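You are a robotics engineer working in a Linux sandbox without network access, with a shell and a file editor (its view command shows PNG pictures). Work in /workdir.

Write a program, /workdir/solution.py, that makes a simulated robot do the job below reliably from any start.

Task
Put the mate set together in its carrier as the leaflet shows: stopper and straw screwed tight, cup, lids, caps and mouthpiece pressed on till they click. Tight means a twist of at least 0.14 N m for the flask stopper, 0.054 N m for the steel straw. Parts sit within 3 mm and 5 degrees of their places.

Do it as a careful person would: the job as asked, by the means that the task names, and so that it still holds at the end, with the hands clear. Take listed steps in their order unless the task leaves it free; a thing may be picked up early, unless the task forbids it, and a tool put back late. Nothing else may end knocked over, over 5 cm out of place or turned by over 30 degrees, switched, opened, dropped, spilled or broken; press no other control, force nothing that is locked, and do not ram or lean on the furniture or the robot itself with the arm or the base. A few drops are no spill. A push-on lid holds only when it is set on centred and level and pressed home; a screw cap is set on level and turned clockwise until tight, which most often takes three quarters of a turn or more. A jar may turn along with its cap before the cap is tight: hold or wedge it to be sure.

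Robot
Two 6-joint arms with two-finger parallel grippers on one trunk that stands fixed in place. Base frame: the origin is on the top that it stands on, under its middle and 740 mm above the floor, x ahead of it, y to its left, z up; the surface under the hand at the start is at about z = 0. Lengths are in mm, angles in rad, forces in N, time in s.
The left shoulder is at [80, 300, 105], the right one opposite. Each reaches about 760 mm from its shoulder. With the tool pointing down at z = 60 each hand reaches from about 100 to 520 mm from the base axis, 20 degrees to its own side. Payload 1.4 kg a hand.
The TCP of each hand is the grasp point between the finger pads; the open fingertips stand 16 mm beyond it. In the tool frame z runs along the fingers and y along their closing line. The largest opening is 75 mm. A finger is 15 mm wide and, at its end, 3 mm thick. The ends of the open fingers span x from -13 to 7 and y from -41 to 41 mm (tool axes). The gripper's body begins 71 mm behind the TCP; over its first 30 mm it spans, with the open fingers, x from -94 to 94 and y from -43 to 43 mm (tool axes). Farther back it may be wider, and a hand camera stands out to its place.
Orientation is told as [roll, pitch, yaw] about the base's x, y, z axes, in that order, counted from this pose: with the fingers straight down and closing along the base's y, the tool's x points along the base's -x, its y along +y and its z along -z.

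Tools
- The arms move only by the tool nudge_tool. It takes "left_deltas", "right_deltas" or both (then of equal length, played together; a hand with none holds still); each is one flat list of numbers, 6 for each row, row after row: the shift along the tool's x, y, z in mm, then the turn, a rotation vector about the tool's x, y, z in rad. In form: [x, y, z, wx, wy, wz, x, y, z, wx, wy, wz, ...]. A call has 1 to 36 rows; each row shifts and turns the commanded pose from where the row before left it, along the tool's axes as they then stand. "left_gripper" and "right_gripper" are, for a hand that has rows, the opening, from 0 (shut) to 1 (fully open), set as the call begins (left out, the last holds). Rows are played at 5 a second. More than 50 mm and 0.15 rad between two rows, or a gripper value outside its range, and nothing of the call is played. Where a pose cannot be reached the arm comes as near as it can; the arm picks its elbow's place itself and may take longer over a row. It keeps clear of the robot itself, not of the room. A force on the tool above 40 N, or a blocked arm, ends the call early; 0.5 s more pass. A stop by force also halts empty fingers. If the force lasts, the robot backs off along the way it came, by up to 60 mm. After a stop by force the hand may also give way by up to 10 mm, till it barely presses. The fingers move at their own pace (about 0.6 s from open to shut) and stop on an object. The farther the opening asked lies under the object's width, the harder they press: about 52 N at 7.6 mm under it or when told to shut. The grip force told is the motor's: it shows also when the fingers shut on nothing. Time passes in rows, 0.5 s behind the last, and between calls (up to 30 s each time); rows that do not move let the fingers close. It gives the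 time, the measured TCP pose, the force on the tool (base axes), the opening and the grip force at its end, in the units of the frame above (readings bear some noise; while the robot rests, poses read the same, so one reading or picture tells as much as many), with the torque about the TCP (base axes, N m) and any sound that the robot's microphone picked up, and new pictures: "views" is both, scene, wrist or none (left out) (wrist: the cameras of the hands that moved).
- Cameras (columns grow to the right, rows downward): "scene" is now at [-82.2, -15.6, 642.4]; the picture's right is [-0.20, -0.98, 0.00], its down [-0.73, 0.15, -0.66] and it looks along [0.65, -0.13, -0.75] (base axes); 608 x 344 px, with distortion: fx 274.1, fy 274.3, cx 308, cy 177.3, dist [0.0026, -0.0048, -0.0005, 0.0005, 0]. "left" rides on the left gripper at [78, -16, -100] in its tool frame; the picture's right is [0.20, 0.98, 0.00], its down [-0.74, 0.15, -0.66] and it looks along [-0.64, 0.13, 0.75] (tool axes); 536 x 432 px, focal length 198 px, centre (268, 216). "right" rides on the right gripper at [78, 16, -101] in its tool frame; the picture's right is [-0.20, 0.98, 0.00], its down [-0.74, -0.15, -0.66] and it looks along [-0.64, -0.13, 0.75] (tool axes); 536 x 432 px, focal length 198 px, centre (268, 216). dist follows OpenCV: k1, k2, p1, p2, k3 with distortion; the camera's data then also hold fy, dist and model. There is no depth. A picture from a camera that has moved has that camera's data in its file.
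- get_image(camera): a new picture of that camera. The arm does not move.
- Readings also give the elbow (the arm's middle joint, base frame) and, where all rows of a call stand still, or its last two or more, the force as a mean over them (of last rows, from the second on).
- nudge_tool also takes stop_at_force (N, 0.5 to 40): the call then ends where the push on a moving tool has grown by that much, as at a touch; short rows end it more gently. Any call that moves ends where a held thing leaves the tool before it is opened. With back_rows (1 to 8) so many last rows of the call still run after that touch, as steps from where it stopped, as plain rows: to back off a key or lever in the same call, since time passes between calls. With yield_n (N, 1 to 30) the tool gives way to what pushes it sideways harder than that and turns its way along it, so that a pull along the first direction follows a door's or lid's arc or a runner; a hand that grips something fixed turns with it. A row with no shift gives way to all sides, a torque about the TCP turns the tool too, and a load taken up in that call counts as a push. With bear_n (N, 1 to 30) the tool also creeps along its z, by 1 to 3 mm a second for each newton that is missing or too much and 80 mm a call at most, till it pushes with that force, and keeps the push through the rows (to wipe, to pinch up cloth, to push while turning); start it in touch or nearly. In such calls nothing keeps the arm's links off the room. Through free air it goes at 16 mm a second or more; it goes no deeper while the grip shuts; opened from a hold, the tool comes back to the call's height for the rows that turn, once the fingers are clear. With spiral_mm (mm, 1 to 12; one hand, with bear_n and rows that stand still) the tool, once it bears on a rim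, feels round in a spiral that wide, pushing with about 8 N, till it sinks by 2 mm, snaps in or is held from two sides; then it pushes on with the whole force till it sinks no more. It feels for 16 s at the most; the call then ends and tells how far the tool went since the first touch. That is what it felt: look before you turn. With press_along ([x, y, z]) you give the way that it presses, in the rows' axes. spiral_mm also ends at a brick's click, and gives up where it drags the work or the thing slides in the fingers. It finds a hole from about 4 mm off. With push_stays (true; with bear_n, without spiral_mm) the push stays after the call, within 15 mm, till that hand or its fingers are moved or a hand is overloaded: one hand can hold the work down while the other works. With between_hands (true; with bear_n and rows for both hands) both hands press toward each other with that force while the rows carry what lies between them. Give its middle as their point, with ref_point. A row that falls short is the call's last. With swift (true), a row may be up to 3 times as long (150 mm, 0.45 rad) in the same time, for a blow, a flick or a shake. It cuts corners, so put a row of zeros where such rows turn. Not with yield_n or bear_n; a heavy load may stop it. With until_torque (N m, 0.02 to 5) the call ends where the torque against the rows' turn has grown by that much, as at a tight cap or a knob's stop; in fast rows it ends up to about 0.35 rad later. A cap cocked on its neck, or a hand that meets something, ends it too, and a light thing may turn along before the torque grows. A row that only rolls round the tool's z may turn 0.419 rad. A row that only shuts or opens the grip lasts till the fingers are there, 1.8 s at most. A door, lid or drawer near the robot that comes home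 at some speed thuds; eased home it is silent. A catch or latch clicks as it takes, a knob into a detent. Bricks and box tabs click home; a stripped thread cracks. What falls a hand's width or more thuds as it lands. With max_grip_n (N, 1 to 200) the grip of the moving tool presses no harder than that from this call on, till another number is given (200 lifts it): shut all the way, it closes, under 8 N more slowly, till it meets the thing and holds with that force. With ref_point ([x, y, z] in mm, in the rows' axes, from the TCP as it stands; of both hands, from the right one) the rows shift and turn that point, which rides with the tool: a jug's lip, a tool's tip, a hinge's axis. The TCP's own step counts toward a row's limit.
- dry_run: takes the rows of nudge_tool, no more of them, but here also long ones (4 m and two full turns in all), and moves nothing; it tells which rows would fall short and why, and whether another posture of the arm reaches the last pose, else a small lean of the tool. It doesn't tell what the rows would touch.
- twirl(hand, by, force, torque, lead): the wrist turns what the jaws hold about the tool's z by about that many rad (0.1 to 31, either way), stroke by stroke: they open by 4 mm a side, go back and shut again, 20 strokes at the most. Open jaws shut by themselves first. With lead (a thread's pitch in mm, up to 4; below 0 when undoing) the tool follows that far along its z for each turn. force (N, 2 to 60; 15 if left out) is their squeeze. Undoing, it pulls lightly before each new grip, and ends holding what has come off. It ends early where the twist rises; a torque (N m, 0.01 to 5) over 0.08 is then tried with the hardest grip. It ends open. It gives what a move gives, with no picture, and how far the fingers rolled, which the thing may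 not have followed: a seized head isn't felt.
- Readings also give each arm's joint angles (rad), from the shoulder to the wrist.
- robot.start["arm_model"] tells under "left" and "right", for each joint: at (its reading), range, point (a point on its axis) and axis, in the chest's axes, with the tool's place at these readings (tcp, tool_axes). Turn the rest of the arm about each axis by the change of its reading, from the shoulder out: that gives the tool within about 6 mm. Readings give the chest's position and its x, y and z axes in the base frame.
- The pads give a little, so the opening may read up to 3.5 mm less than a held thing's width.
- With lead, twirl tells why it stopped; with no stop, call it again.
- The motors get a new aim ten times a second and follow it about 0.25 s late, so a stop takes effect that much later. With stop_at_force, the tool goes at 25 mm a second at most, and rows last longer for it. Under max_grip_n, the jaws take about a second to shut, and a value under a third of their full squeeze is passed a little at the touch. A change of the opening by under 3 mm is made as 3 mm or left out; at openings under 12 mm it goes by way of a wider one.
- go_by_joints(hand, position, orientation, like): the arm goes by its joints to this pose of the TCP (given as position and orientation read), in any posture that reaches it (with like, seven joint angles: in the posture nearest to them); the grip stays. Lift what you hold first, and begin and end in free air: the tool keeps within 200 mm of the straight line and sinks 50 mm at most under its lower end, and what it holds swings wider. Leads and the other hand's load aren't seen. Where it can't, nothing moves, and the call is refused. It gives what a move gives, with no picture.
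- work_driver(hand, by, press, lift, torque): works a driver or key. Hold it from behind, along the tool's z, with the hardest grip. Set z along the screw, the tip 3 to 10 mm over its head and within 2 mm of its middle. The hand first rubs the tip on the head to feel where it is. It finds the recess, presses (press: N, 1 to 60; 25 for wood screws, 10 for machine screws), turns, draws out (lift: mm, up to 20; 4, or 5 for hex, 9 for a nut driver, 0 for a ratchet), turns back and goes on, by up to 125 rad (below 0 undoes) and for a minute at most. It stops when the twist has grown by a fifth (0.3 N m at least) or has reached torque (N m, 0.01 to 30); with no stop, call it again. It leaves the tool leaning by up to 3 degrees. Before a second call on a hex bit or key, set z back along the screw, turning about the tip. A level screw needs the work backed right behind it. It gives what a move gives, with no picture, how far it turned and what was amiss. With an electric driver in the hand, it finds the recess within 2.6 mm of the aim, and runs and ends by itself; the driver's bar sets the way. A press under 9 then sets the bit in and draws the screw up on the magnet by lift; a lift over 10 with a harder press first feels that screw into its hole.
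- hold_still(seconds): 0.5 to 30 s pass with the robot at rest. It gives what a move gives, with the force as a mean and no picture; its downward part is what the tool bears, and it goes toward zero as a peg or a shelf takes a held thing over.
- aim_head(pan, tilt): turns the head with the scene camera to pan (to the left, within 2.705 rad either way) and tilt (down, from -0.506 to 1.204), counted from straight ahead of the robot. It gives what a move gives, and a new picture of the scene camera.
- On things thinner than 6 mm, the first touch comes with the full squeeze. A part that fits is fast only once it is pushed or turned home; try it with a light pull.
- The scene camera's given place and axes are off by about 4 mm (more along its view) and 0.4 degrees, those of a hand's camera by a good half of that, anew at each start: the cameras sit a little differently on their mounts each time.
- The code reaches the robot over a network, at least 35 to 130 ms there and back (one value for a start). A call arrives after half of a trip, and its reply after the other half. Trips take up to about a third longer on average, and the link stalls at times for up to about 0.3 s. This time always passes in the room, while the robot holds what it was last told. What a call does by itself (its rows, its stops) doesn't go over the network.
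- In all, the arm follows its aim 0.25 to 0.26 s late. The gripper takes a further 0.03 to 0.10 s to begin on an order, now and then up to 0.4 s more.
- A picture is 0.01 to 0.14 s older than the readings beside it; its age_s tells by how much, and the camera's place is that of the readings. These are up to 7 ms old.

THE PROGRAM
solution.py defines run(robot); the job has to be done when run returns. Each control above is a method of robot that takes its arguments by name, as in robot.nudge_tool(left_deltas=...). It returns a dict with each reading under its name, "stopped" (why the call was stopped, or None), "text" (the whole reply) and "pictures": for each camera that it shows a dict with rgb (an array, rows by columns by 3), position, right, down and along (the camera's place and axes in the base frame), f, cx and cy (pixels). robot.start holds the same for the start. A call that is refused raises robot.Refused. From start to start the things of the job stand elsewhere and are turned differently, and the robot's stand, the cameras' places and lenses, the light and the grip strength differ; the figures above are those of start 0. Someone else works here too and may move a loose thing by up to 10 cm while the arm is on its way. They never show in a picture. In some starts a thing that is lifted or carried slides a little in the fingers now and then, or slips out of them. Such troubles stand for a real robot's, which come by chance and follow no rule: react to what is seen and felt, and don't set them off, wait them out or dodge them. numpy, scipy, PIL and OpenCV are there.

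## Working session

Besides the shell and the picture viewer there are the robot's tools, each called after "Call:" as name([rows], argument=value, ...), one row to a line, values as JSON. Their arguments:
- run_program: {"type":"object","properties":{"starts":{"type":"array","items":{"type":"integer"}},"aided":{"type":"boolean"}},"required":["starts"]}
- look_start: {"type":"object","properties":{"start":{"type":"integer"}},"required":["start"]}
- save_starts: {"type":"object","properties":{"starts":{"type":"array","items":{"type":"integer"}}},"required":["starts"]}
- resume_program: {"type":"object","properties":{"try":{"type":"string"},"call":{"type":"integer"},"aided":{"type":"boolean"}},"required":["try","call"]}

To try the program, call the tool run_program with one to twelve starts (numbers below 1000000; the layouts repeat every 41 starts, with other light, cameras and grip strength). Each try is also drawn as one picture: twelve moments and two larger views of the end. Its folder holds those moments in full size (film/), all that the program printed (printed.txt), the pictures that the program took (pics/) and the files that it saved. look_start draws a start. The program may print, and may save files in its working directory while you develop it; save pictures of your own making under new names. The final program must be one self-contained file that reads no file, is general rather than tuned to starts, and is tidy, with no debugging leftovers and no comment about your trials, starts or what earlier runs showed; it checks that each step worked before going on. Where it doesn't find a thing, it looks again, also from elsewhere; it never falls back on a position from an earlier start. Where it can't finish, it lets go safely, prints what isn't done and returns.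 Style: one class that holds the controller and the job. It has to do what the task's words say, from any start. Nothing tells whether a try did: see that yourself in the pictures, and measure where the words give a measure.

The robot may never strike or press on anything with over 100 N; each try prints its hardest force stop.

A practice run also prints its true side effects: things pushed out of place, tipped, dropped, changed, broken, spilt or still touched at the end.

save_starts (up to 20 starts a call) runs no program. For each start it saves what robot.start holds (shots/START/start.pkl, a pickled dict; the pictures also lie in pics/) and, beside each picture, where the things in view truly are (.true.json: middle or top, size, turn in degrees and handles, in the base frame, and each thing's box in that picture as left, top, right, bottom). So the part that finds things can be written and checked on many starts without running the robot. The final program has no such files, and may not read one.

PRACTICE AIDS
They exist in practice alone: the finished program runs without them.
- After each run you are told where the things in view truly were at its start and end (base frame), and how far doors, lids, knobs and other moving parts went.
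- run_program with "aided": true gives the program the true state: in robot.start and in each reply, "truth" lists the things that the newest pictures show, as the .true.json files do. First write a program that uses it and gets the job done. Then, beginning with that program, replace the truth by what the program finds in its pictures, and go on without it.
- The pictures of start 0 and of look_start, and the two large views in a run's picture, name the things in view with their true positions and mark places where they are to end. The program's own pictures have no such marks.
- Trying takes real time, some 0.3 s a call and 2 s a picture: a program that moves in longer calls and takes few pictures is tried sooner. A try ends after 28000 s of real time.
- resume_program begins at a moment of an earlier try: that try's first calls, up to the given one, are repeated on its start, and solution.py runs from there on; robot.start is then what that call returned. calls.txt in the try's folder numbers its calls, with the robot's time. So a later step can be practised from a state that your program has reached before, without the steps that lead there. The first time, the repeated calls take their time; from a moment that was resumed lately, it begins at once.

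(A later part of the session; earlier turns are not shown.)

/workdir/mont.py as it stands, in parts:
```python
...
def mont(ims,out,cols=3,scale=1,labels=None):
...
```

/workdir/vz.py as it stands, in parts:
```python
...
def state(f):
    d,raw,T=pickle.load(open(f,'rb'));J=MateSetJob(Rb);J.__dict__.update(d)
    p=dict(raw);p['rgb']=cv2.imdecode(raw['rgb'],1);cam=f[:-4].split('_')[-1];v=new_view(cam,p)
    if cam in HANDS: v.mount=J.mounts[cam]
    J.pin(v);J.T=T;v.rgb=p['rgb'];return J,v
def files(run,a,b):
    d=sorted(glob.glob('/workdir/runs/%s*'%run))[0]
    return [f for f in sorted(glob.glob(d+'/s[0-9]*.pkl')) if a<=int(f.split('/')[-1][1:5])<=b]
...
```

```bash
cd /workdir; cat src/60_handling.py src/80_job.py; cat dv.py
```

```text
    # ------------------------------------------------------------------------------------------------------ handling

    def look(self, *hands, views=None):
        """Updates the estimate from the hands' cameras; gives, for each thing, the best support that it found."""
        self.views, support = views or self.snap(*hands), {}
        for view in self.views:
            for name, fit in self.observe(view).items():
                support[name] = max(support.get(name, 0), fit.support)
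        return support

    def grasp_frame(self, name, pose):
        """The tool frame, at the yaw and tilt of the pose, that grips a part."""
        return tool_frame(pinching(name, self.where(name), *pose[3:]))

    def reach(self, hand, name, pose):
        """Brings the open fingers down round a part."""
        self.park(OTHER[hand])
        hover = self.raised(hand, pose, self.lift_of(name) + 3)
        self.travel(hand, hover, self.spread_for(name))
        clear = frame((SHAPES[name].height - PARTS[name].grip[0] + 12) * UP)
        for _ in range(2):
            if self.look(hand).get(name, 0) < SEEN:
                self.missed.add(name)
                raise Setback(f"the {name} is not where it was")
            if self.recheck(self.views):
                raise Setback("a thing was moved")
            self.settle(hand, clear @ self.grasp_frame(name, hover), within=1.2, tries=2)
        if not self.move(hand, frame(5 * UP) @ self.grasp_frame(name, pose), stride=8):
            raise Setback(f"the {hand} hand was stopped at the {name}")
        self.look(hand)
        self.settle(hand, self.grasp_frame(name, pose), PINCH * UP, within=0.7, tries=3)

    def grips(self, hand, name):
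        return -6 < self.opening[hand] - PARTS[name].grip[1] < 2.5

    def grip(self, name, leg):
        """Closes the fingers on a part, which from then on moves with the hand."""
        hand = leg.hand
        self.reach(hand, name, leg.pick)
        self.look(hand)
        self.set_fingers(hand, 0, max_grip_n=PARTS[name].squeeze)
        if not self.grips(hand, name):
            self.missed.add(name)
            raise Setback(f"the fingers missed the {name}")
        parent, t = self.things[name].parent, self.where(name)
        depth = PARTS[name].depth if parent == PARTS[name].base else {"straw": 22.0, "mouthpiece": 8.0}.get(name, 0.0) * (parent == "holder")
        back = resting_place(parent, np.linalg.inv(self.where(parent)) @ t, depth)
        self.way_back = SimpleNamespace(hand=hand, place=leg.pick, goal=back)
        t[:3, 3] -= self.where(hand)[:3, 1] * to_local(self.where(hand), to_world(t, [0, 0, PARTS[name].grip[0]]))[1]
        self.put(name, t, [0.7, 0.7, 1, 0.012, 0.012, 0.05 * (name == "filter")], hand)

    def pick(self, name, leg):
        """Grips a part and lifts it."""
        self.grip(name, leg)
        self.move(leg.hand, frame(LIFT * UP) @ self.where(leg.hand), stride=12)
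        self.check_load(name, [leg.hand])

    def check_load(self, name, cameras):
        """Makes sure that the first of these hands still has a part, and sees how it has slid; tells whether it shows."""
        self.views, options = self.snap(*cameras), []
        if not self.grips(cameras[0], name):
            raise Setback(f"the {name} slipped out of the fingers")
        for view in self.views:
            self.observe(view, without=name)
        mean, cov = self.mean, self.cov
        traces = [self.visible_trace(view, name, np.linalg.inv(self.lens(view)) @ self.where(name)) for view in self.views]
        counts = np.array([len(trace.at) if trace else 0 for trace in traces])
        for slide, swing, doubt in SLIPS:
            if not options or max(options)[0] < 0.9 - doubt:
                self.mean, self.cov = mean, cov.copy()
                self.loosen(name, self.slip_spread(name, slide, swing))
                fits = [self.observe(view, [name]).get(name) for view in self.views]
                shares = [fit.support * min(1.15 * fit.count / (count + 1), 1) if fit else 0 for fit, count in zip(fits, counts)]
                options.append((np.average(shares, weights=np.sqrt(counts) + 1e-6) - doubt, slide + swing, max(shares), self.mean, self.cov))
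                self.mean = mean
                for view in self.views:
                    self.pin(view)
        _, _, support, self.mean, self.cov = max(options)
        return support > 0.5

    def seat_of(self, goal, height=0.0):
        return self.where(goal.base) @ goal.seat @ frame(height * UP)

    def place_of(self, name):
        """The frame of a part when it and all under it sit exactly in their places."""
        return self.place_of(PARTS[name].base) @ PARTS[name].seat if name in PARTS else self.where(name)

    def offset(self, name, goal):
        """A part's place in the frame of a seat, and its lean."""
        t = np.linalg.inv(self.seat_of(goal)) @ self.where(name)
        return t[:3, 3], np.arccos(min(t[2, 2], 1))

    def carrying_frame(self, name, leg, height):
        """The tool frame, at about the leg's yaw, that holds the part at this height over the leg's goal."""
        t, grip = self.seat_of(leg.goal, height), np.linalg.inv(self.where(name)) @ self.where(leg.hand)
        turn = wrapped(leg.place[3] - pose_of(t @ grip)[3])
        return t @ standing(0, 0, np.pi * round(turn / np.pi) if name == "filter" else turn) @ grip

    def watch(self, name, leg):
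        """Brings the free hand's camera to see the mouth of a seat from the side; tells whether it can."""
        hand, target = OTHER[leg.hand], self.seat_of(leg.goal, leg.goal.depth)[:3, 3]
        prisms = (self.obstacles() + self.arm_prisms(leg.hand, margin=30)
                  + self.arm_prisms(leg.hand, self.carrying_frame(name, leg, 0), WIDEST, 30))
        poses, lenses = self.viewpoints(hand, target, prisms, 130, 330, 0.2, 0.8)
        across = unit((self.where(leg.hand) @ MOUNTS[leg.hand])[:3, 3] - target)
        merits = -np.linalg.norm(lenses - target, axis=1) / 120 - np.abs(unit(lenses - target) @ across) ** 2
        solids = self.robot_solids(hand)
        marks = np.r_[target + (SHAPES[name].radius + 2) * CIRCLE, target + [[0, 0, 15], [0, 0, 30]]]
        best = np.argsort(-merits)[:25]
        shown = [1 - self.hidden(solids, lenses[k], marks, [name]).mean() for k in best]
        for k in best[np.argsort(-merits[best] - 3 * np.array(shown))][:3]:
            if self.passes(hand, poses[k]) and self.attempt(self.travel, hand, poses[k], WIDEST):
                return True
        return False

    def line_up(self, name, leg, cameras):
        """Brings the held part to just above its goal, centred and level."""
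        hand, depth = leg.hand, leg.goal.depth
        entry = self.entry_of(name, leg.goal) - 8
        for height in [entry] + [depth + 3.5] * 4:
            foot = to_local(self.where(hand), self.where(name)[:3, 3])
            self.settle(hand, self.carrying_frame(name, leg, height), foot, 0.45 if depth else 2)
            shown = self.check_load(name, cameras)
            place, lean = self.offset(name, leg.goal)
            if shown and np.linalg.norm(place[:2]) < (0.55 if depth else 3) and lean < 1.2 * DEG and height < depth + 8:
                break

    def lower(self, name, leg):
        """Lowers the held part straight down till it rests on something, and bears on it lightly."""
        hand, goal, top = leg.hand, leg.goal, self.where(leg.hand)
        self.lag[hand] += joint_angles(hand, self.aim[hand]) - joint_angles(hand, self.command_for(hand, top))
        start, end = self.offset(name, goal)[0][2], goal.rest - (2 if goal.depth else 12)
        for height in np.linspace(start, end, int((start - end) / 6) + 2)[1:]:
            self.move(hand, frame((height - start) * UP) @ top, stride=2.5)
            if not self.grips(hand, name):
                raise Setback(f"the {name} slipped out of the fingers")
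            if self.offset(name, goal)[0][2] > height + 4.5:
                break
        self.move(hand, frame((self.offset(name, goal)[0][2] - start) * UP) @ top, push=3, stride=4)

    def deliver(self, name, leg):
        """Carries the held part to its goal and lowers it till it rests there; gives the cameras that see it."""
        hand, goal, cameras = leg.hand, leg.goal, [leg.hand]
        self.park(OTHER[hand])
        self.travel(hand, pose_of(self.carrying_frame(name, leg, self.entry_of(name, goal))))
        for attempt in range(6):
            if goal.depth and self.watch(name, leg):
                cameras = [hand, OTHER[hand]]
            self.loosen_stack(goal.base)
            self.check_load(name, cameras)
            if self.recheck(self.views):
                raise Setback("a thing was moved")
            if name == "filter" and attempt:
                self.orient(name, self.views)
            if self.room(hand, self.carrying_frame(name, leg, 8), PARTS[name].grip[1], self.obstacles(without=[goal.base])) < 0:
                raise Setback(f"no room for the hand with the {name}")
            self.line_up(name, leg, cameras)
            self.lower(name, leg)
            if not goal.depth:
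                return cameras
            self.loosen_stack(goal.base)
            self.check_load(name, cameras)
            if self.offset(name, goal)[0][2] < goal.rest + min(0.6 * (goal.depth - goal.rest), 5):
                return cameras
            self.draw_back(name, leg)
        raise Setback(f"the {name} does not go into its place")

    def draw_back(self, name, leg):
        """Lifts the held part off a goal that did not take it; it may have swung in the fingers."""
        self.move(leg.hand, self.carrying_frame(name, leg, self.entry_of(name, leg.goal)), stride=8)
        self.loosen(name, self.slip_spread(name, 1, 0.04))

    def let_go(self, hand, name, base, t=None):
        """Opens the fingers round a part, which from then on moves with the base, and draws the hand up."""
        self.put(name, self.where(name) if t is None else t, [0.8, 0.8, 1.5, 0.02, 0.02, 0.05 * (name == "filter")], base)
        self.lag[hand] = np.zeros(6)
        self.move(hand, self.where(hand))
        self.loosen_stack(base)
        self.set_fingers(hand, self.spread_for(name))
        self.rise(hand, self.lift_of(name))

    def set_down(self, name, leg):
        """Stands the held part at a goal where it stays loose."""
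        cameras = self.deliver(name, leg)
        self.let_go(leg.hand, name, leg.goal.base)
        self.look(*cameras)

    def press(self, name, leg, cameras=None):
        """Presses the held part home, harder and harder till it clicks; a hand too weak there leaves it on its seat."""
        hand, goal = leg.hand, leg.goal
        self.sounds.clear()
        for _ in range(3):
            cameras = cameras or self.deliver(name, leg)
            most = np.clip(self.strength(hand, self.carrying_frame(name, leg, 0)), 6, FIRMEST)
            for push in np.linspace(6, most, int(most / 3)):
                height = max(self.offset(name, goal)[0][2] - 1.5, 0)
                if "snap" in self.sounds or not self.move(hand, self.carrying_frame(name, leg, height), push=push, stride=6):
                    break
            self.move(hand, self.carrying_frame(name, leg, 0), stride=8)
            if "snap" in self.sounds:
                self.fastened.add(name)
            if name in self.fastened or push < FIRMEST:
                self.let_go(hand, name, goal.base, self.seat_of(goal) if name in self.fastened else None)
                self.look(*cameras)
                return
            self.draw_back(name, leg)
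            cameras = None
        raise Setback(f"the {name} does not click")

    def press_anew(self, name):
        """Presses home a part that rests on its seat, with the strongest grip."""
        hand, pose = self.best_grip(name)
        leg = SimpleNamespace(hand=hand, pick=pose, place=pose, goal=PARTS[name])
        self.grip(name, leg)
        self.press(name, leg, [hand])
        if name not in self.fastened:
            raise Setback(f"the {name} does not click")

    def straighten(self, name):
        """Grips a seated part that leans with the parts under it, and stands them upright."""
        hand, pose = self.best_grip(name)
        self.reach(hand, name, pose)
        self.set_fingers(hand, 0, max_grip_n=PARTS[name].squeeze)
        self.move(hand, tool_frame(pinching(name, self.place_of(name), *pose[3:])), stride=2, rest=3)
        self.set_fingers(hand, self.spread_for(name))
        self.rise(hand, self.lift_of(name))
        t = self.where("filter")
        self.put("filter", frame(t[:3, 3], spin(2, heading(t))), [0.7, 0.7, 0.3, 0.02, 0.02, 0.05], "carrier")
        self.look(hand)

    def stroke(self, hand, axis, start, turn, push, **options):
        """Turns the tool clockwise from the frame start about the z axis of a frame, pushing down; gives its last frame."""
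        share = np.linspace(0, 1, int(abs(turn) / 0.11) + 3)[1:]
        aims = axis @ frame(np.zeros((len(share), 3)), spin(2, -turn * share)) @ np.linalg.inv(axis) @ start
        if self.command(hand, self.command_for(hand, aims, push), **options):
            return aims[-1]
        if "until_torque" not in options:
            raise Setback(f"the {hand} hand was stopped in a turn")
        return self.where(hand)

    def swing(self, hand, name, pose, **options):
        """Swings the open fingers round a part to the yaw of the pose."""
        turn = wrapped(pose_of(self.where(hand))[3] - pose[3])
        return self.stroke(hand, self.where(name), self.grasp_frame(name, pose + [0, 0, 0, turn, 0]), turn, 0, **options)

    def start_thread(self, name, leg):
        """Sets the held part into its thread and turns it as far as the hand can."""
        hand = leg.hand
        cameras = self.deliver(name, leg)
        axis, start = self.seat_of(leg.goal), self.carrying_frame(name, leg, leg.goal.rest)
        turns = np.arange(1, 13) * 0.1
        arc = axis @ frame(np.zeros((len(turns), 3)), spin(2, -turns)) @ np.linalg.inv(axis) @ start
        prisms = self.obstacles(hand, without=[leg.goal.base])
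        free = np.minimum(*(self.room(hand, frame(z * UP) @ arc, self.spread_for(name), prisms) for z in (0, self.lift_of(name)))) > 3
        turn = 0.1 * np.cumprod(free).sum()
        if turn:
            self.move(hand, self.stroke(hand, axis, start, turn, 3))
        self.fastened.add(name)
        self.let_go(hand, name, leg.goal.base)
        self.look(*cameras)

    def hold(self, hand, name, pose):
        """Grips a thing from the side, at the height, yaw and tilt of the pose."""
        self.travel(hand, pose_of(tool_frame(pose) @ frame(-55 * UP)), WIDEST)
        self.look(hand)
        t = self.where(name)
        t = tool_frame(np.r_[to_world(t, [0, 0, pose[2] - t[2, 3]]), pose[3:]])
        self.settle(hand, t @ frame(-50 * UP), within=1.0, tries=2)
        self.move(hand, t, stride=10)
        self.set_fingers(hand, 0, max_grip_n=45)
        return t
< truncated lines 273-320 >
...2, 3] -= np.clip(left, 0, part.pitch * sweep.turn / (2 * np.pi))
            if len(twists) > 1 and min(twists[-2:]) > 1.4 * part.twist:
                return
        if np.mean(twists[-4:]) < part.twist:
            raise Setback(f"the {name} does not get tight")

    # ------------------------------------------------------------------------------------------------------- the job

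    def sits(self, name, play=0.0):
        """Whether a part is seen to be on its base, at its seat or up to the play above it."""
        if name not in self.things or name in self.missed or self.things[name].parent != PARTS[name].base:
            return False
        place, lean = self.offset(name, PARTS[name])
        return np.linalg.norm(place - np.clip(place[2], 0, play) * UP) < 2.8 and lean < 4 * DEG

    def take(self, name, planner):
        """Picks up a part for the leg that the planner gives."""
        if name == "filter":
            self.orient(name, self.look_around(name, to_world(self.where(name), 22 * UP), 4))
        leg = planner(name)
        if not leg:
            raise Setback(f"no way to bring the {name} to its place")
        self.pick(name, leg)
        return leg

    def stage(self, name):
        """Moves a part aside early if the parts before it, once in the carrier, would bar the way to it."""
        later = self.foreseen(name)
        leg = later.plan(name)
        least = leg.merit + 5 if leg else -50
        if least < 10 and self.relay(name, later, least):
            self.find(name)
            self.set_down(name, self.take(name, lambda name: self.relay(name, self.foreseen(name), least - 3)))

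    def assemble(self, name):
        """Brings a part to its seat, makes it fast and checks that it sits there."""
        part = PARTS[name]
        for _ in range(4):
            self.find(name)
            if name in self.fastened or self.sits(name, part.rest * (part.fit == "push")):
                break
            leg = self.take(name, self.plan)
            {"loose": self.set_down, "push": self.press, "screw": self.start_thread}[part.fit if leg.goal is part else "loose"](name, leg)
            if leg.goal is part:
                break
        if part.fit == "screw" and name in self.fastened:
            self.screw(name)
        if part.fit == "push" and name not in self.fastened and self.sits(name, part.rest):
            self.press_anew(name)
        if not self.sits(name) or (part.fit != "loose" and name not in self.fastened):
            raise Setback(f"the {name} does not sit in its place")
        for _ in range(2):
            if name == "mouthpiece" and np.linalg.norm((self.where(name) - self.place_of(name))[:2, 3]) > 3:
                self.straighten(name)
        self.left.remove(name)

    def attempt(self, action, *arguments):
        """Tells whether an action went through, and notes why if it did not."""
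        try:
            action(*arguments)
            return True
        except (Setback, self.robot.Refused) as setback:
            self.reason = setback
            return False

    def unload(self, hand):
        """Puts the part that a hand holds back where it came from, or else somewhere on the table."""
        name = self.held(hand)
        for leg in [self.way_back] * 2 + self.ways_down(hand, name)[:3]:
            if not self.grips(hand, name) or self.attempt(self.set_down, name, leg):
                break
            self.move(hand, frame(30 * UP) @ self.where(hand), stride=10)
        if self.held(hand):
            if self.grips(hand, name):
                self.move(hand, frame(-self.where(name)[2, 3] * UP) @ self.where(hand), stride=8, stop_at_force=8)
            goals = [goal for goal in (PARTS[name], self.way_back.goal)
                     if goal.base and np.linalg.norm(self.offset(name, goal)[0][:2]) < 8]
            if goals:
                self.put(name, self.seat_of(goals[0], goals[0].rest), [1, 1, 3, 0.03, 0.03, 0], goals[0].base)
            else:
                self.put(name, standing(*self.where(name)[:2, 3]), [8, 8, 0.05, 0, 0, 0])
            self.missed.add(name)

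    def recover(self):
        """Empties the hands safely and takes them up."""
        for hand in sorted(HANDS, key=lambda hand: self.held(hand) is not None):
            if self.held(hand):
                self.unload(hand)
            if self.reading[hand + "_gripper_force"] > 3:
                self.set_fingers(hand, min(self.opening[hand] + 16, WIDEST))
            self.rise(hand, np.clip(270 - self.where(hand)[2, 3], 5, 70))

    def run(self):
        """Does the steps in their order; a part that fails is tried again after the others of its step."""
        for _ in range(3):
            if self.attempt(self.survey):
                break
        for name in [name for step in STEPS[1:] for name in step if name in self.things]:
            for _ in range(3):
                if self.attempt(self.stage, name):
                    break
                self.attempt(self.recover)
        for step in STEPS:
            for name in [name for _ in range(2) for name in step for _ in range(3)]:
                if name in self.left and not self.attempt(self.assemble, name):
                    self.attempt(self.recover)
            if set(step) & set(self.left) - self.fastened:
                break
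        report = f"Not done: {', '.join(self.left)} ({self.reason})." if self.left else "The mate set is put together."
        for hand in HANDS:
            self.attempt(self.park, hand)
        print(report)


def run(robot):
    MateSetJob(robot).run()
"""dev harness: logging, checkpoints, truth comparison"""
import os,resource,traceback,builtins
from devjob import *
from replay import draw
def log(*a):
    with open('log.txt','a') as f: print(*a,file=f)
class Tap:
    def __init__(s,robot): s._r=robot;s.start=robot.start;s.Refused=robot.Refused;s.n=0;s.truth={};s.note(robot.start);s.wait=0
    def note(s,r):
        for t in r.get('truth',[]):
            if t['name'] in TRUE: s.truth[TRUE[t['name']]]=t
    def __getattr__(s,name):
        def f(**k):
            t0=time.time();r=getattr(s._r,name)(**k);s.wait+=time.time()-t0;s.n+=1;s.note(r);s.last=r
            with open('replies.txt','a') as f: print(s.n,name,{a:(b if not a.endswith('deltas') else len(b)//6) for a,b in k.items()},'|',' ; '.join('%s %s'%(a,b) for a,b in r.items() if a not in('text','pictures','truth') and not a.startswith(('chest','head','left joints','right joints'))),file=f)
            if 'out of reach' in r['text']: log('   ',s.n,'out of reach:',re.search('.{0,80}out of reach.{0,160}',r['text']).group(0))
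            x={a:b for a,b in r.items() if not a.startswith(('left_','right_','chest','head','left joints','right joints')) and a not in('t','text','pictures','truth','stops so far') and b}
            if x: log('   ',s.n,'!!',r['stopped'] or x)
            return r
        return f
SKIP=('obstacles','survey','snap','robot','views','reading','t0','F','rng')
class Dev(MateSetJob):
    shots=0;quiet=False;push=0
    def __init__(s,robot):
        super().__init__(Tap(robot));s.t0=time.time()
    def save(s,tag):
        pickle.dump(({k:v for k,v in s.__dict__.items() if k not in SKIP},s.robot.n,s.robot.truth),open('ck_%d.pkl'%s.robot.n,'wb'));log('CK',tag,'call',s.robot.n,'%.0fs wait %.0f cpu %.0f t %.0f rss %d'%(time.time()-s.t0,s.robot.wait,time.process_time(),s.reading['t'],resource.getrusage(0).ru_maxrss/1000))
    def load(s,path):
        d,s.robot.n,T=pickle.load(open(path,'rb'));s.__dict__.update(d);s.robot.truth={**T,**s.robot.truth};s.take_reading(s.robot.start)
    def view_from(s,camera,picture):
        v=super().view_from(camera,picture);v.raw={k:(cv2.imencode('.png',x)[1] if k=='rgb' else x) for k,x in picture.items()};return v
    def orient(s,name,views):
        y=heading(s.where(name))/DEG;r=super().orient(name,views);log('   ',s.robot.n,'orient %d views %.0f -> %.0f'%(len(views),y,heading(s.where(name))/DEG),s.yaws(name))
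    def lower(s,name,leg):
        super().lower(name,leg);s.tell(name,'lowered '+s.force(leg.hand))
    def observe(s,view,names=None,without=None):
        if names and names[0] in PARTS and s.things[names[0]].parent in HANDS: return super().observe(view,names)
        pickle.dump(({k:v for k,v in s.__dict__.items() if k not in SKIP},view.raw,s.robot.truth),open('s%04d_%s.pkl'%(s.robot.n,view.camera),'wb'))
        F=super().observe(view,names,without);s.shots+=1;s.F=F
        im=np.ascontiguousarray(draw(view,[f for f in F.values()],1));cv2.imwrite('o%04d_%s.jpg'%(s.robot.n,view.camera),im[...,::-1],[1,90])
        with open('fits.txt','a') as f: print(s.robot.n,view.camera,' '.join('%s:%d/%.2f/%.1f'%(n,f.count,f.support,f.surprise)+'!'*int(not f.good) for n,f in F.items()),file=f)
        return F
    def settle(s,h,t,point=(0,0,0),within=0.6,tries=4):
        n=s.robot.n;m=super().settle(h,t,point,within,tries)
        log('   ',s.robot.n,'settle',s.robot.n-n,'calls miss %.2f'%m,'lag',(s.lag[h]*1e3).round(0))
        return m
    def yaws(s,*names): return ' '.join('%s yaw %.0f z %.0f tilt %s xy %s'%(n,t['yaw'],t['foot_top_z'][0],t['tilt'],t['centre'][:2]) for n in names if n in s.robot.truth for t in [s.robot.truth[n]])
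    def true_off(s,name):
        T=s.robot.truth;b=PARTS[name].base
        if name in T and b in T:
            tb=frame(T[b]['centre'][:2]+[T[b]['foot_top_z'][0]],spin(2,T[b]['yaw']*DEG))@PARTS[name].seat
            return 'true %s dz %.1f tilt %s'%((np.array(T[name]['centre'][:2])-tb[:2,3]).round(0),T[name]['foot_top_z'][0]-tb[2,3],T[name]['tilt'])
        return ''
    def tell(s,name,tag=''):
        p,l=s.offset(name,PARTS[name])
        log('   ',s.robot.n,name,tag,'off',p.round(1),'lean %.1f'%(l/DEG),s.true_off(name))
    def force(s,h): r=s.reading;return 'F%s T%s op %.1f g %.0f'%(np.array(r[h+'_ft_force']).round(0),np.array(r[h+'_wrist_torque']),r[h+'_opening'],r[h+'_gripper_force'])
    def errors(s):
        T=s.robot.truth
        return ' '.join('%s:%.0f'%(n,np.linalg.norm(s.where(n)[:2,3]-T[n]['centre'][:2])) if n in s.things else n+':NONE' for n in T if n not in s.things or np.linalg.norm(s.where(n)[:2,3]-T[n]['centre'][:2])>6)
    def search(s,name,views):
        log(s.robot.n,'SEARCH',name,s.yaws(name));super().search(name,views);log('   ',s.robot.n,'found',name,s.errors())
    def candidates(s,name,views,around=None,count=3):
        c=super().candidates(name,views,around,count);T=s.robot.truth.get(name)
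        with open('cands.txt','a') as f: print(s.robot.n,name,len(views),around is not None,' '.join('%.2f/%.0f'%(x,np.linalg.norm(t[:2,3]-T['centre'][:2]) if T else -1) for x,t in c),file=f)
        return c
    def survey(s):
        super().survey();log('survey',s.errors());s.save('survey')
    def assemble(s,name):
        log(s.robot.n,'ASSEMBLE',name)
        try: super().assemble(name)
        except Setback as e:
            log(s.robot.n,'SETBACK',name,':',e,'|',s.errors(),'| missed',s.missed);raise
        s.tell(name,'DONE');s.save(name)
    def plan(s,name):
        t0=time.process_time();leg=super().plan(name);log('   ',s.robot.n,'plan',leg.hand,'merit %.1f'%leg.merit,leg.pick,leg.place,leg.goal.base,'%.1fs'%(time.process_time()-t0));return leg
    def pick(s,name,leg):
        super().pick(name,leg);log('   ',s.robot.n,'picked',s.force(leg.hand),s.yaws(name),'pinch',to_local(s.where(name),to_world(s.where(leg.hand),PINCH*UP)).round(1))
    def line_up(s,name,leg,cameras):
        super().line_up(name,leg,cameras);s.tell(name,'lined up %d cams'%len(cameras))
    def deliver(s,name,leg):
        r=super().deliver(name,leg);s.tell(name,'delivered');return r
    def stand(s,name,t):
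        if name in s.things: log('   ',s.robot.n,'relocated',name,'by %.0f'%np.linalg.norm((s.where(name)-t)[:2,3]),s.yaws(name),t[:2,3])
        super().stand(name,t)
    def stroke(s,hand,axis,start,turn,push,**o):
        r=super().stroke(hand,axis,start,turn,push,**o)
        if not s.quiet: log('   ',s.robot.n,'stroke %.1f push %.0f'%(turn,push),s.force(hand),'z %.1f'%s.where(hand)[2,3])
        return r
    def slip_spread(s,name,slide,swing):
        return super().slip_spread(name,slide,swing)
    def check_load(s,name,cameras):
        g=np.linalg.inv(s.where(cameras[0]))@s.where(name)
        try: ok=super().check_load(name,cameras)
        except Setback: log('   ',s.robot.n,'LOST',name,s.yaws(name));raise
        d=np.linalg.inv(s.where(cameras[0])@g)@s.where(name);T=s.robot.truth.get(name);t=s.where(name)
        c=to_world(t,[0,0,SHAPES[name].height/2]);e=np.r_[c[:2]-T['centre'][:2],c[2]-np.mean(T['foot_top_z'])]
        lean=np.arccos(min(1,t[2,2]))/DEG
        if np.linalg.norm(d[:3,3])>3 or np.linalg.norm(rotation_vector(d[:3,:3]))>.04 or abs(T['tilt']-lean)>2.5: log('   ',s.robot.n,'SLIP?',name,0,'moved',d[:3,3].round(1),'turn %.1f'%(np.linalg.norm(rotation_vector(d[:3,:3]))/DEG),'err',e.round(1),'lean %.1f true %s'%(lean,T['tilt']))
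        if not ok: log('   ',s.robot.n,'unshown',name)
        return ok
    def travel(s,hand,goal,opening=None):
        super().travel(hand,goal,opening)
        with open('sag.txt','a') as f: print(hand,(s.held(hand) or '-').replace(' ','_'),*s.joints[hand].round(4),*(joint_angles(hand,s.aim[hand])-s.joints[hand]).round(4),*(s.where(hand)[:3,3]-goal[:3]).round(1),file=f)
    def press(s,name,leg,cameras=None):
        try: super().press(name,leg,cameras)
        finally: log('   ',s.robot.n,'PRESSED' if name in s.fastened else 'UNPRESSED',name,'push %.0f'%s.push)
    def move(s,hand,t,push=0.0,**o):
        if push: s.push=push
        return super().move(hand,t,push,**o)
    def stage(s,name):
        n=s.robot.n;super().stage(name)
        if s.robot.n>n: log(s.robot.n,'STAGED',name);s.save('stage')
    def straighten(s,name):
        log('   ',s.robot.n,'STRAIGHTEN',(s.where(name)-s.place_of(name))[:2,3].round(1),s.yaws('straw'));super().straighten(name);log('   ',s.robot.n,'straightened',(s.where(name)-s.place_of(name))[:2,3].round(1),s.yaws('straw'))
    def attempt(s,action,*a):
        r=super().attempt(action,*a)
        if not r and action.__name__ not in('assemble','plan'): log(s.robot.n,'FAILED',action.__name__,s.reason)
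        return r
    def swing(s,*a,**k):
        s.quiet=True
        try: return super().swing(*a,**k)
        finally: s.quiet=False
    def recover(s):
        super().recover();s.save('recover')
def go(robot,ck=None,f=None):
    J=Dev(robot)
    if ck: J.load(ck);J.survey=lambda:None
    try: (f or Dev.run)(J)
    except Exception: log(traceback.format_exc());print(traceback.format_exc()[-250:])
    log('END',J.errors(),'| left',J.left,'|',' '.join('%s t%s'%(n,t['tilt']) for n,t in J.robot.truth.items() if t['tilt']>1));J.save('end')
def from_view(robot,path):
    J=Dev(robot);d,raw,T=pickle.load(open(path,'rb'));J.__dict__.update(d);J.robot.n=int(path.split('/')[-1][1:5]);J.robot.truth={**T,**J.robot.truth};J.take_reading(J.robot.start);return J
```

```bash
cd /workdir; sed -n 268,324p src/60_handling.py; for s in 1 2 3 9; do echo == $s; grep -E "DROPPED|OVERV|FAILED|!!|Trace|END" runs/031_start$s/log.txt | cut -c1-170; done
```

```text
        t = tool_frame(np.r_[to_world(t, [0, 0, pose[2] - t[2, 3]]), pose[3:]])
        self.settle(hand, t @ frame(-50 * UP), within=1.0, tries=2)
        self.move(hand, t, stride=10)
        self.set_fingers(hand, 0, max_grip_n=45)
        return t

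    def screw(self, name):
        """Turns a part that stands in its thread till it is tight, the flask held by the other hand where that can reach."""
        part, prisms = PARTS[name], self.obstacles(without=[name, PARTS[name].base])
        sweeps = [self.sweep(hand, name, prisms, push) for hand in HANDS for push in ((10, 16, 22) if part.base == "flask" else (10,))]
        sweeps += [sweep for hand in HANDS if part.base == "flask" for sweep in self.held_sweeps(hand, name)]
        sweep = max(sweeps, key=lambda sweep: sweep.merit)
        if not sweep.turn:
            raise Setback(f"no room to turn the {name}")
        hand = sweep.hand
        self.reach(hand, name, sweep.entry)
        holding = None if sweep.hold is None else self.hold(OTHER[hand], part.base, sweep.hold)
        try:
            self.tighten(name, sweep, wedged=part.base == "flask" and holding is None)
        finally:
            if holding is not None:
                self.set_fingers(OTHER[hand], WIDEST)
                self.move(OTHER[hand], holding @ frame(-55 * UP), stride=12)
        self.swing(hand, name, sweep.entry)
        self.rise(hand, self.lift_of(name))
        self.loosen_stack(name)
        self.look(hand)

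    def tighten(self, name, sweep, wedged):
        """Turns a part stroke by stroke till the twist has twice been well over what it must be.

        A wedged base is pressed onto its floor, so that it does not turn along before the part is tight.
        """
        part, hand, twists = PARTS[name], sweep.hand, []
        self.swing(hand, name, sweep.start, opening=part.grip[1] + 10)
        self.swing(hand, name, sweep.start - [0, 0, 0, sweep.turn, 0], rest=4)
        idle = self.reading[hand + "_wrist_torque"][2]
        for count in range(int(35 / sweep.turn)):
            self.swing(hand, name, sweep.start)
            if count % 3 == 2:
                self.loosen(name, [0, 0, 1, 0, 0, 0])
                self.look(hand)
            axis, left = self.seat_of(part), self.offset(name, part)[0][2]
            start = tool_frame(pinching(name, axis @ frame(left * UP), *sweep.start[3:]))
            self.move(hand, start, opening=0, max_grip_n=part.squeeze, rest=5)
            if not self.grips(hand, name):
                raise Setback(f"the fingers missed the {name}")
            end = self.stroke(hand, axis, start, sweep.turn, (sweep.push if left < 2 else 8) if wedged else 3, rest=4, until_torque=2.2 * part.twist)
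            twist = 2 * part.twist if self.reading["stopped"] else self.reading[hand + "_wrist_torque"][2] - idle
            twists.append(twist * (left < 2))
            self.move(hand, end, stride=10)
            self.set_fingers(hand, part.grip[1] + 10)
            self.things[name].local[2, 3] -= np.clip(left, 0, part.pitch * sweep.turn / (2 * np.pi))
            if len(twists) > 1 and min(twists[-2:]) > 1.4 * part.twist:
                return
        if np.mean(twists[-4:]) < part.twist:
            raise Setback(f"the {name} does not get tight")
== 1
    54 !! {'heard': 'thud'}
DROPPED mouthpiece yaw 176 z -2 tilt 90 xy [280.0, 87.0]
DROPPED straw yaw -40 z -1 tilt 90 xy [379.0, 91.0]
    102 !! {'heard': 'thud'}
DROPPED yellow cap yaw 3 z 0 tilt 0 xy [65.0, 17.0]
125 FAILED travel no clear way for the left hand
    129 !! {'heard': 'thud'}
DROPPED green cap yaw 161 z -5 tilt 90 xy [358.0, -497.0]
DROPPED stopper yaw -45 z -5 tilt 90 xy [116.0, -280.0]
175 FAILED travel no clear way for the left hand
175 FAILED travel no clear way for the left hand
175 FAILED travel no clear way for the left hand
175 FAILED travel no clear way for the left hand
    179 !! {'heard': 'thud'}
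DROPPED steel cup yaw -110 z 224 tilt 102 xy [489.0, 203.0]
195 FAILED travel no clear way for the left hand
195 FAILED travel no clear way for the left hand
195 FAILED travel no clear way for the left hand
    196 !! {'left hand out of reach, approached as far as the arm can': 'row 7 (row 7: joint 6 at its end (1 is at the shoulder); short by 3.0 mm and 0.07 rad)'}
    198 !! {'left hand out of reach, approached as far as the arm can': 'row 1 (row 1: joint 6 at its end (1 is at the shoulder); short by 6.0 mm and 0.052 rad)'}
    200 !! {'left hand out of reach, approached as far as the arm can': 'row 2 (row 2: joint 6 at its end (1 is at the shoulder); short by 3.0 mm and 0.105 rad)'}
200 FAILED drop the left hand was stopped on its way
    201 !! {'left hand out of reach, approached as far as the arm can': 'row 2 (row 2: joint 6 at its end (1 is at the shoulder); short by 6.0 mm and 0.105 rad)'}
    204 !! stopped in row 20 (left hand): the force on the tool passed its limit at 40 N (the readings are from after the stop); the commanded pose is now the measured on
204 FAILED drop the left hand was stopped on its way
214 FAILED drop a thing was moved
DROPPED sugar tin yaw -45 z -3 tilt 90 xy [146.0, 11.0]
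241 OVERVIEWS
END carrier:29 sugar tin:NONE stopper:NONE steel cup:NONE green lid:NONE yellow cap:NONE straw:NONE mouthpiece:NONE green cap:NONE | left ['sugar tin', 'yerba tin', 'flas
== 2
    52 !! {'heard': 'thud'}
DROPPED mouthpiece yaw -137 z 0 tilt 0 xy [298.0, 101.0]
    74 !! {'heard': 'thud'}
DROPPED straw yaw -32 z -1 tilt 90 xy [208.0, -36.0]
    98 !! {'heard': 'thud'}
DROPPED yellow cap yaw -134 z 0 tilt 180 xy [112.0, 249.0]
    122 !! {'heard': 'thud'}
DROPPED green cap yaw 24 z 0 tilt 180 xy [537.0, 260.0]
142 FAILED travel no clear way for the left hand
142 FAILED travel no clear way for the left hand
    146 !! {'heard': 'thud'}
DROPPED stopper yaw 54 z 150 tilt 89 xy [208.0, -195.0]
169 FAILED travel no clear way for the left hand
169 FAILED travel no clear way for the left hand
DROPPED steel cup yaw 150 z 0 tilt 0 xy [519.0, 513.0]
190 FAILED travel no clear way for the left hand
DROPPED green lid yaw 155 z 0 tilt 0 xy [374.0, 417.0]
    217 !! {'heard': 'thud'}
DROPPED yellow lid yaw 120 z 0 tilt 0 xy [290.0, -212.0]
    242 !! {'heard': 'thud'}
DROPPED filter yaw -117 z 0 tilt 0 xy [523.0, 55.0]
    264 !! {'heard': 'thud'}
DROPPED mate cup yaw -176 z 0 tilt 0 xy [554.0, -199.0]
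269 OVERVIEWS
END mate cup:NONE filter:NONE stopper:NONE steel cup:NONE green lid:NONE green cap:NONE yellow lid:NONE yellow cap:NONE straw:NONE mouthpiece:NONE | left ['sugar tin', 'y
== 3
    52 !! {'heard': 'thud, thud'}
DROPPED mouthpiece yaw 0 z -2 tilt 90 xy [267.0, -14.0]
DROPPED straw yaw -133 z -3 tilt 90 xy [486.0, 79.0]
93 FAILED travel no clear way for the right hand
    96 !! {'heard': 'thud'}
DROPPED yellow cap yaw 45 z 0 tilt 0 xy [540.0, -19.0]
    122 !! {'heard': 'thud'}
DROPPED green cap yaw -150 z 0 tilt 180 xy [411.0, 84.0]
141 FAILED travel no clear way for the right hand
141 FAILED travel no clear way for the right hand
141 FAILED travel no clear way for the right hand
141 FAILED travel no clear way for the right hand
141 FAILED travel no clear way for the right hand
    144 !! {'heard': 'thud'}
DROPPED stopper yaw 13 z 0 tilt 180 xy [483.0, -7.0]
152 FAILED drop the steel cup is not where it was
170 FAILED travel no clear way for the left hand
    173 !! {'heard': 'thud'}
DROPPED green lid yaw -142 z -23 tilt 128 xy [485.0, 392.0]
193 FAILED travel no clear way for the right hand
193 FAILED travel no clear way for the right hand
193 FAILED travel no clear way for the right hand
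193 FAILED travel no clear way for the right hand
193 FAILED travel no clear way for the right hand
193 FAILED travel no clear way for the right hand
    197 !! {'heard': 'thud'}
DROPPED yellow lid yaw -68 z 0 tilt 0 xy [423.0, -10.0]
    220 !! {'heard': 'thud'}
DROPPED filter yaw -36 z -3 tilt 86 xy [550.0, -108.0]
241 FAILED travel no clear way for the right hand
241 FAILED travel no clear way for the right hand
241 FAILED travel no clear way for the right hand
241 FAILED travel no clear way for the right hand
DROPPED sugar tin yaw -79 z -4 tilt 90 xy [464.0, -223.0]
248 OVERVIEWS
END sugar tin:NONE mate cup:9 filter:NONE stopper:NONE green lid:NONE green cap:NONE yellow lid:NONE yellow cap:NONE straw:NONE mouthpiece:NONE | left ['sugar tin', 'yerb
== 9
    49 !! {'heard': 'thud'}
DROPPED mouthpiece yaw -119 z -2 tilt 90 xy [175.0, 128.0]
DROPPED straw yaw -41 z -3 tilt 90 xy [368.0, 72.0]
    93 !! {'heard': 'thud'}
DROPPED yellow cap yaw -22 z 0 tilt 180 xy [299.0, 343.0]
    117 !! {'heard': 'thud'}
DROPPED green cap yaw 88 z 0 tilt 0 xy [549.0, 123.0]
    138 !! {'heard': 'thud'}
DROPPED stopper yaw -106 z -8 tilt 90 xy [401.0, 453.0]
    160 !! {'heard': 'thud, thud'}
DROPPED steel cup yaw -81 z 0 tilt 180 xy [384.0, -339.0]
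180 FAILED travel no clear way for the left hand
180 FAILED travel no clear way for the left hand
    183 !! {'heard': 'thud'}
DROPPED green lid yaw 79 z 0 tilt 0 xy [591.0, 353.0]
191 FAILED drop the yellow lid is not where it was
210 FAILED travel no clear way for the right hand
    213 !! {'heard': 'thud'}
DROPPED filter yaw -92 z -3 tilt 86 xy [329.0, 337.0]
219 OVERVIEWS
END filter:NONE stopper:NONE steel cup:NONE green lid:NONE green cap:NONE yellow cap:NONE straw:NONE mouthpiece:NONE | left ['sugar tin', 'yerba tin', 'flask', 'filter', 
```

```bash
cd /workdir; grep -H -E "left the tool|thud" runs/02[3-9]_start*/log.txt runs/030_start*/log.txt 2>/dev/null | cut -c1-220; for s in 19 36; do echo == $s; grep -B3 -A3 -E "left the tool" runs/028_start$s/log.txt | cut -c1-200; done; ls runs | tail -40 | tr '\n' ' '
```

```text
runs/023_start3/log.txt:    466 !! {'stopped': 'stopped in row 13 (left hand): the held thing left the tool; the commanded pose is now the measured one', 'stopped in row 13 (left hand)': 'the held thing left the tool; th
runs/023_start3/log.txt:    492 !! {'stopped': 'stopped in row 20 (left hand): the held thing left the tool; the commanded pose is now the measured one', 'stopped in row 20 (left hand)': 'the held thing left the tool; th
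runs/028_start19/log.txt:    49 !! stopped in row 5 (right hand): the held thing left the tool; the commanded pose is now the measured one
runs/028_start19/log.txt:    408 !! stopped in row 25 (right hand): the held thing left the tool; the commanded pose is now the measured one
runs/028_start36/log.txt:    105 !! stopped in row 32 (left hand): the held thing left the tool; the commanded pose is now the measured one
runs/028_start36/log.txt:    722 !! stopped in row 30 (right hand): the held thing left the tool; the commanded pose is now the measured one
== 19
    38 settle 2 calls miss 0.72 lag [-4. 13.  4. -8. -2. -5.]
    41 settle 2 calls miss 0.84 lag [-7.  3.  8. -8. -3. -9.]
    46 settle 3 calls miss 0.26 lag [ 2.  8.  6. -8.  4. -0.]
    49 !! stopped in row 5 (right hand): the held thing left the tool; the commanded pose is now the measured one
    50 LOST sugar tin sugar tin yaw 117 z 0 tilt 0 xy [220.0, -443.0]
50 SETBACK sugar tin : the sugar tin slipped out of the fingers | yellow lid:6 | missed set()
CK recover call 52 169s wait 86 cpu 34 t 148 rss 328
--
    399 settle 2 calls miss 0.28 lag [ -8.  -2.  -1.  -8.  -5. -13.]
    403 settle 2 calls miss 0.68 lag [ -7.  12. -10.  -1.  -6. -14.]
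    407 picked F[-2.  0. -1.] T[-0.02 -0.04 -0.01] op 13.9 g 31 straw yaw -82 z 45 tilt 0 xy [470.0, -334.0] pinch [ 0.1 -0.1 73.9]
    408 !! stopped in row 25 (right hand): the held thing left the tool; the commanded pose is now the measured one
408 SETBACK straw : the right hand was stopped on its way | yellow lid:8 straw:110 mouthpiece:7 leaflet:6 | missed set()
CK recover call 410 881s wait 695 cpu 97 t 885 rss 328
410 ASSEMBLE straw
== 36
    95 settle 2 calls miss 0.70 lag [-34. -28.  60. -55.  11. -46.]
    100 settle 3 calls miss 1.01 lag [-62. -12.  51. -57.   6. -71.]
    104 picked F[-2.  1. -5.] T[ 0.03 -0.04  0.01] op 57.2 g 51 flask yaw -27 z 37 tilt 0 xy [131.0, 390.0] pinch [  0.    0.2 126.2]
    105 !! stopped in row 32 (left hand): the held thing left the tool; the commanded pose is now the measured one
105 SETBACK flask : the left hand was stopped on its way | flask:58 | missed set()
CK recover call 108 287s wait 187 cpu 45 t 274 rss 329
108 ASSEMBLE flask
--
    713 settle 2 calls miss 0.77 lag [ -1.   6.   2. -10.   1.   1.]
    717 settle 2 calls miss 0.61 lag [ -5.   3.   8. -13.  -6.  -7.]
    721 picked F[ 1.  0. -2.] T[-0.02 -0.02  0.02] op 12.7 g 30 mouthpiece yaw -111 z 66 tilt 0 xy [320.0, -168.0] pinch [-0.2 -0.4  8.4]
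    722 !! stopped in row 30 (right hand): the held thing left the tool; the commanded pose is now the measured one
    722 UNPRESSED mouthpiece push 17
722 SETBACK mouthpiece : the right hand was stopped on its way | mouthpiece:145 | missed set()
CK recover call 724 1696s wait 1433 cpu 155 t 1695 rss 329
019_start0 020_start0 021_start0 022_start0 023_start0 023_start1 023_start2 023_start3 024_start0 024_start4 024_start6 024_start7 025_start1 025_start10 025_start2 025_start3 025_start8 025_start9 026_start12 026_start19 026_start36 026_start43 026_start5 026_start51 027_start1 028_start12 028_start19 028_start23 028_start34 028_start36 028_start46 029_start34 030_start1 030_start2 030_start3 030_start9 031_start1 031_start2 031_start3 031_start9 
```

```bash
cd /workdir; cat vs.py vz.py mont.py | head -70; ls runs/031_start3 | tail -45 | tr '\n' ' '; grep LOOK runs/031_start3/log.txt | cut -c1-260
```

```text
import sys,glob,cv2
from mont import mont
d=sorted(glob.glob('runs/%s*'%sys.argv[1]))[0];a,b=int(sys.argv[2]),int(sys.argv[3]);cols=int(sys.argv[4]) if len(sys.argv)>4 else 3;sc=float(sys.argv[5]) if len(sys.argv)>5 else 1
F=[f for f in sorted(glob.glob(d+'/o[0-9]*.jpg')) if a<=int(f.split('/o')[-1].split('_')[0])<=b]
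mont([cv2.imread(f)[...,::-1] for f in F],'v/a.png',cols,sc,[f.split('/o')[-1][:-4] for f in F])
for l in open(d+'/fits.txt'):
    if a<=int(l.split()[0])<=b: print(l.strip()[:330])
"""vz.py RUN a b name [cols] [half]: crops round a thing, with the state's outline before the fit, and the truth"""
import sys,glob
from dv import *
from mont import mont
class Rb: start=pickle.load(open('/workdir/shots/0/start.pkl','rb'));Refused=Exception
def state(f):
    d,raw,T=pickle.load(open(f,'rb'));J=MateSetJob(Rb);J.__dict__.update(d)
    p=dict(raw);p['rgb']=cv2.imdecode(raw['rgb'],1);cam=f[:-4].split('_')[-1];v=new_view(cam,p)
    if cam in HANDS: v.mount=J.mounts[cam]
    J.pin(v);J.T=T;v.rgb=p['rgb'];return J,v
def files(run,a,b):
    d=sorted(glob.glob('/workdir/runs/%s*'%run))[0]
    return [f for f in sorted(glob.glob(d+'/s[0-9]*.pkl')) if a<=int(f.split('/')[-1][1:5])<=b]
def ck(run,n):
    J=MateSetJob(Rb);d,_,J.T=pickle.load(open(sorted(glob.glob('/workdir/runs/%s*/ck_%d.pkl'%(run,n)))[0],'rb'));J.__dict__.update(d);return J
if __name__=='__main__':
    name=sys.argv[4];cols=int(sys.argv[5]) if len(sys.argv)>5 else 5;h=int(sys.argv[6]) if len(sys.argv)>6 else 50;ims=[];L=[]
    for f in files(sys.argv[1],int(sys.argv[2]),int(sys.argv[3])):
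        J,v=state(f)
        if name not in J.things: continue
        c=to_local(v.lens,to_world(J.where(name),[[0,0,SHAPES[name].height/2]]))
        if not in_picture(v,c)[0]: continue
        c=pixels(v,c)[0];k=150/h;M=np.array([[k,0,150-k*c[0]],[0,k,150-k*c[1]]]);im=cv2.warpAffine(v.rgb,M,(300,300),flags=cv2.INTER_CUBIC)
        F=J.fit(v,name)
        if F:
            for p,a in zip(F.trace.at,F.agreeing): cv2.circle(im,tuple((M@[*p,1]).round().astype(int).tolist()),1,(0,255,0) if a>.5 else (255,0,0),-1)
        if v.camera in HANDS: im=im[::-1,::-1].copy()
        ims.append(im);L.append(f.split('/')[-1][2:-4]+(' %.2f'%F.support if F else '')+(' t%d'%J.T[name]['tilt'] if name in J.T else ''))
    mont(ims,'v/a.png',cols,1,L)
import sys,numpy as np,cv2
def mont(ims,out,cols=3,scale=1,labels=None):
    ims=[cv2.resize(i,None,fx=scale,fy=scale,interpolation=cv2.INTER_CUBIC if scale>1 else cv2.INTER_AREA) if scale!=1 else i.copy() for i in ims]
    h=max(i.shape[0] for i in ims);w=max(i.shape[1] for i in ims);rows=-(-len(ims)//cols)
    W=np.zeros((rows*h,cols*w,3),np.uint8)
    for k,i in enumerate(ims):
        i=np.ascontiguousarray(i)
        if labels: cv2.putText(i,str(labels[k]),(4,16),0,0.55,(0,255,255),2)
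        W[k//cols*h:k//cols*h+i.shape[0],k%cols*w:k%cols*w+i.shape[1]]=i
    cv2.imwrite(out,W[...,::-1])
s0193_right.pkl s0202_scene.pkl s0204_right.pkl s0207_right.pkl s0210_right.pkl s0214_right.pkl s0217_right.pkl s0225_scene.pkl s0228_right.pkl s0231_right.pkl s0235_right.pkl s0238_right.pkl s0241_right.pkl s0249_scene.pkl s0250_scene.pkl s0251_scene.pkl s0253_right.pkl s0255_right.pkl s0257_right.pkl s0261_left.pkl s0263_left.pkl s0266_left.pkl s0269_right.pkl s0271_right.pkl s0273_right.pkl s0278_left.pkl s0280_left.pkl s0282_left.pkl s0285_right.pkl s0287_right.pkl s0289_right.pkl s0292_left.pkl s0294_left.pkl s0296_left.pkl s0300_right.pkl s0302_right.pkl s0304_right.pkl s0306_right.pkl s0308_right.pkl s0310_right.pkl s0312_right.pkl s0314_right.pkl s0316_right.pkl sag.txt solution.py 251 LOOK mouthpiece {'name': 'blue mouthpiece', 'centre': [267.0, -14.0, 7.0], 'size': [14.0, 14.0, 24.0], 'yaw': 0.0, 'tilt': 90, 'foot_top_z': [-2.0, 15.0]}
257 LOOK straw {'name': 'steel straw', 'centre': [502.0, 97.0, 8.0], 'size': [15.0, 15.0, 128.0], 'yaw': 46.0, 'tilt': 90, 'foot_top_z': [-3.0, 18.0]}
266 LOOK yellow cap {'name': 'yellow spout cap', 'centre': [540.0, -19.0, 9.0], 'size': [22.0, 21.0, 17.0], 'yaw': 45.0, 'tilt': 0, 'foot_top_z': [0.0, 17.0]}
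273 LOOK green cap {'name': 'green spout cap', 'centre': [411.0, 84.0, 9.0], 'size': [27.0, 26.0, 17.0], 'yaw': -150.0, 'tilt': 180, 'foot_top_z': [0.0, 17.0]}
282 LOOK stopper {'name': 'flask stopper', 'centre': [485.0, -7.0, 16.0], 'size': [38.0, 38.0, 31.0], 'yaw': 11.0, 'tilt': 180, 'foot_top_z': [0.0, 31.0]}
289 LOOK green lid {'name': 'green pouring lid', 'centre': [485.0, 392.0, 19.0], 'size': [54.0, 54.0, 41.0], 'yaw': -142.0, 'tilt': 128, 'foot_top_z': [-23.0, 62.0]}
296 LOOK yellow lid {'name': 'yellow pouring lid', 'centre': [423.0, -10.0, 21.0], 'size': [44.0, 44.0, 41.0], 'yaw': -68.0, 'tilt': 0, 'foot_top_z': [0.0, 41.0]}
304 LOOK filter {'name': 'straw filter', 'centre': [550.0, -108.0, 6.0], 'size': [14.0, 23.0, 52.0], 'yaw': -36.0, 'tilt': 86, 'foot_top_z': [-3.0, 15.0]}
310 LOOK sugar tin {'name': 'sugar tin', 'centre': [464.0, -223.0, 22.0], 'size': [44.0, 44.0, 78.0], 'yaw': -79.0, 'tilt': 90, 'foot_top_z': [-4.0, 48.0]}
```

```bash
cd /workdir; cat > /tmp/t.py <<'E'
import sys;sys.path.insert(0,'/workdir')
from vz import *
ims=[];L=[]
for run,a,b in(('031_start3',251,251),('031_start2',272,272),('031_start9',222,222),('031_start1',244,244)):
    for f in files(run,a,b):
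        J,v=state(f);ims.append(v.rgb);L.append(run)
mont(ims,'v/a.png',2,1.3,L)
E
python /tmp/t.py
```

```text
(no output)
```

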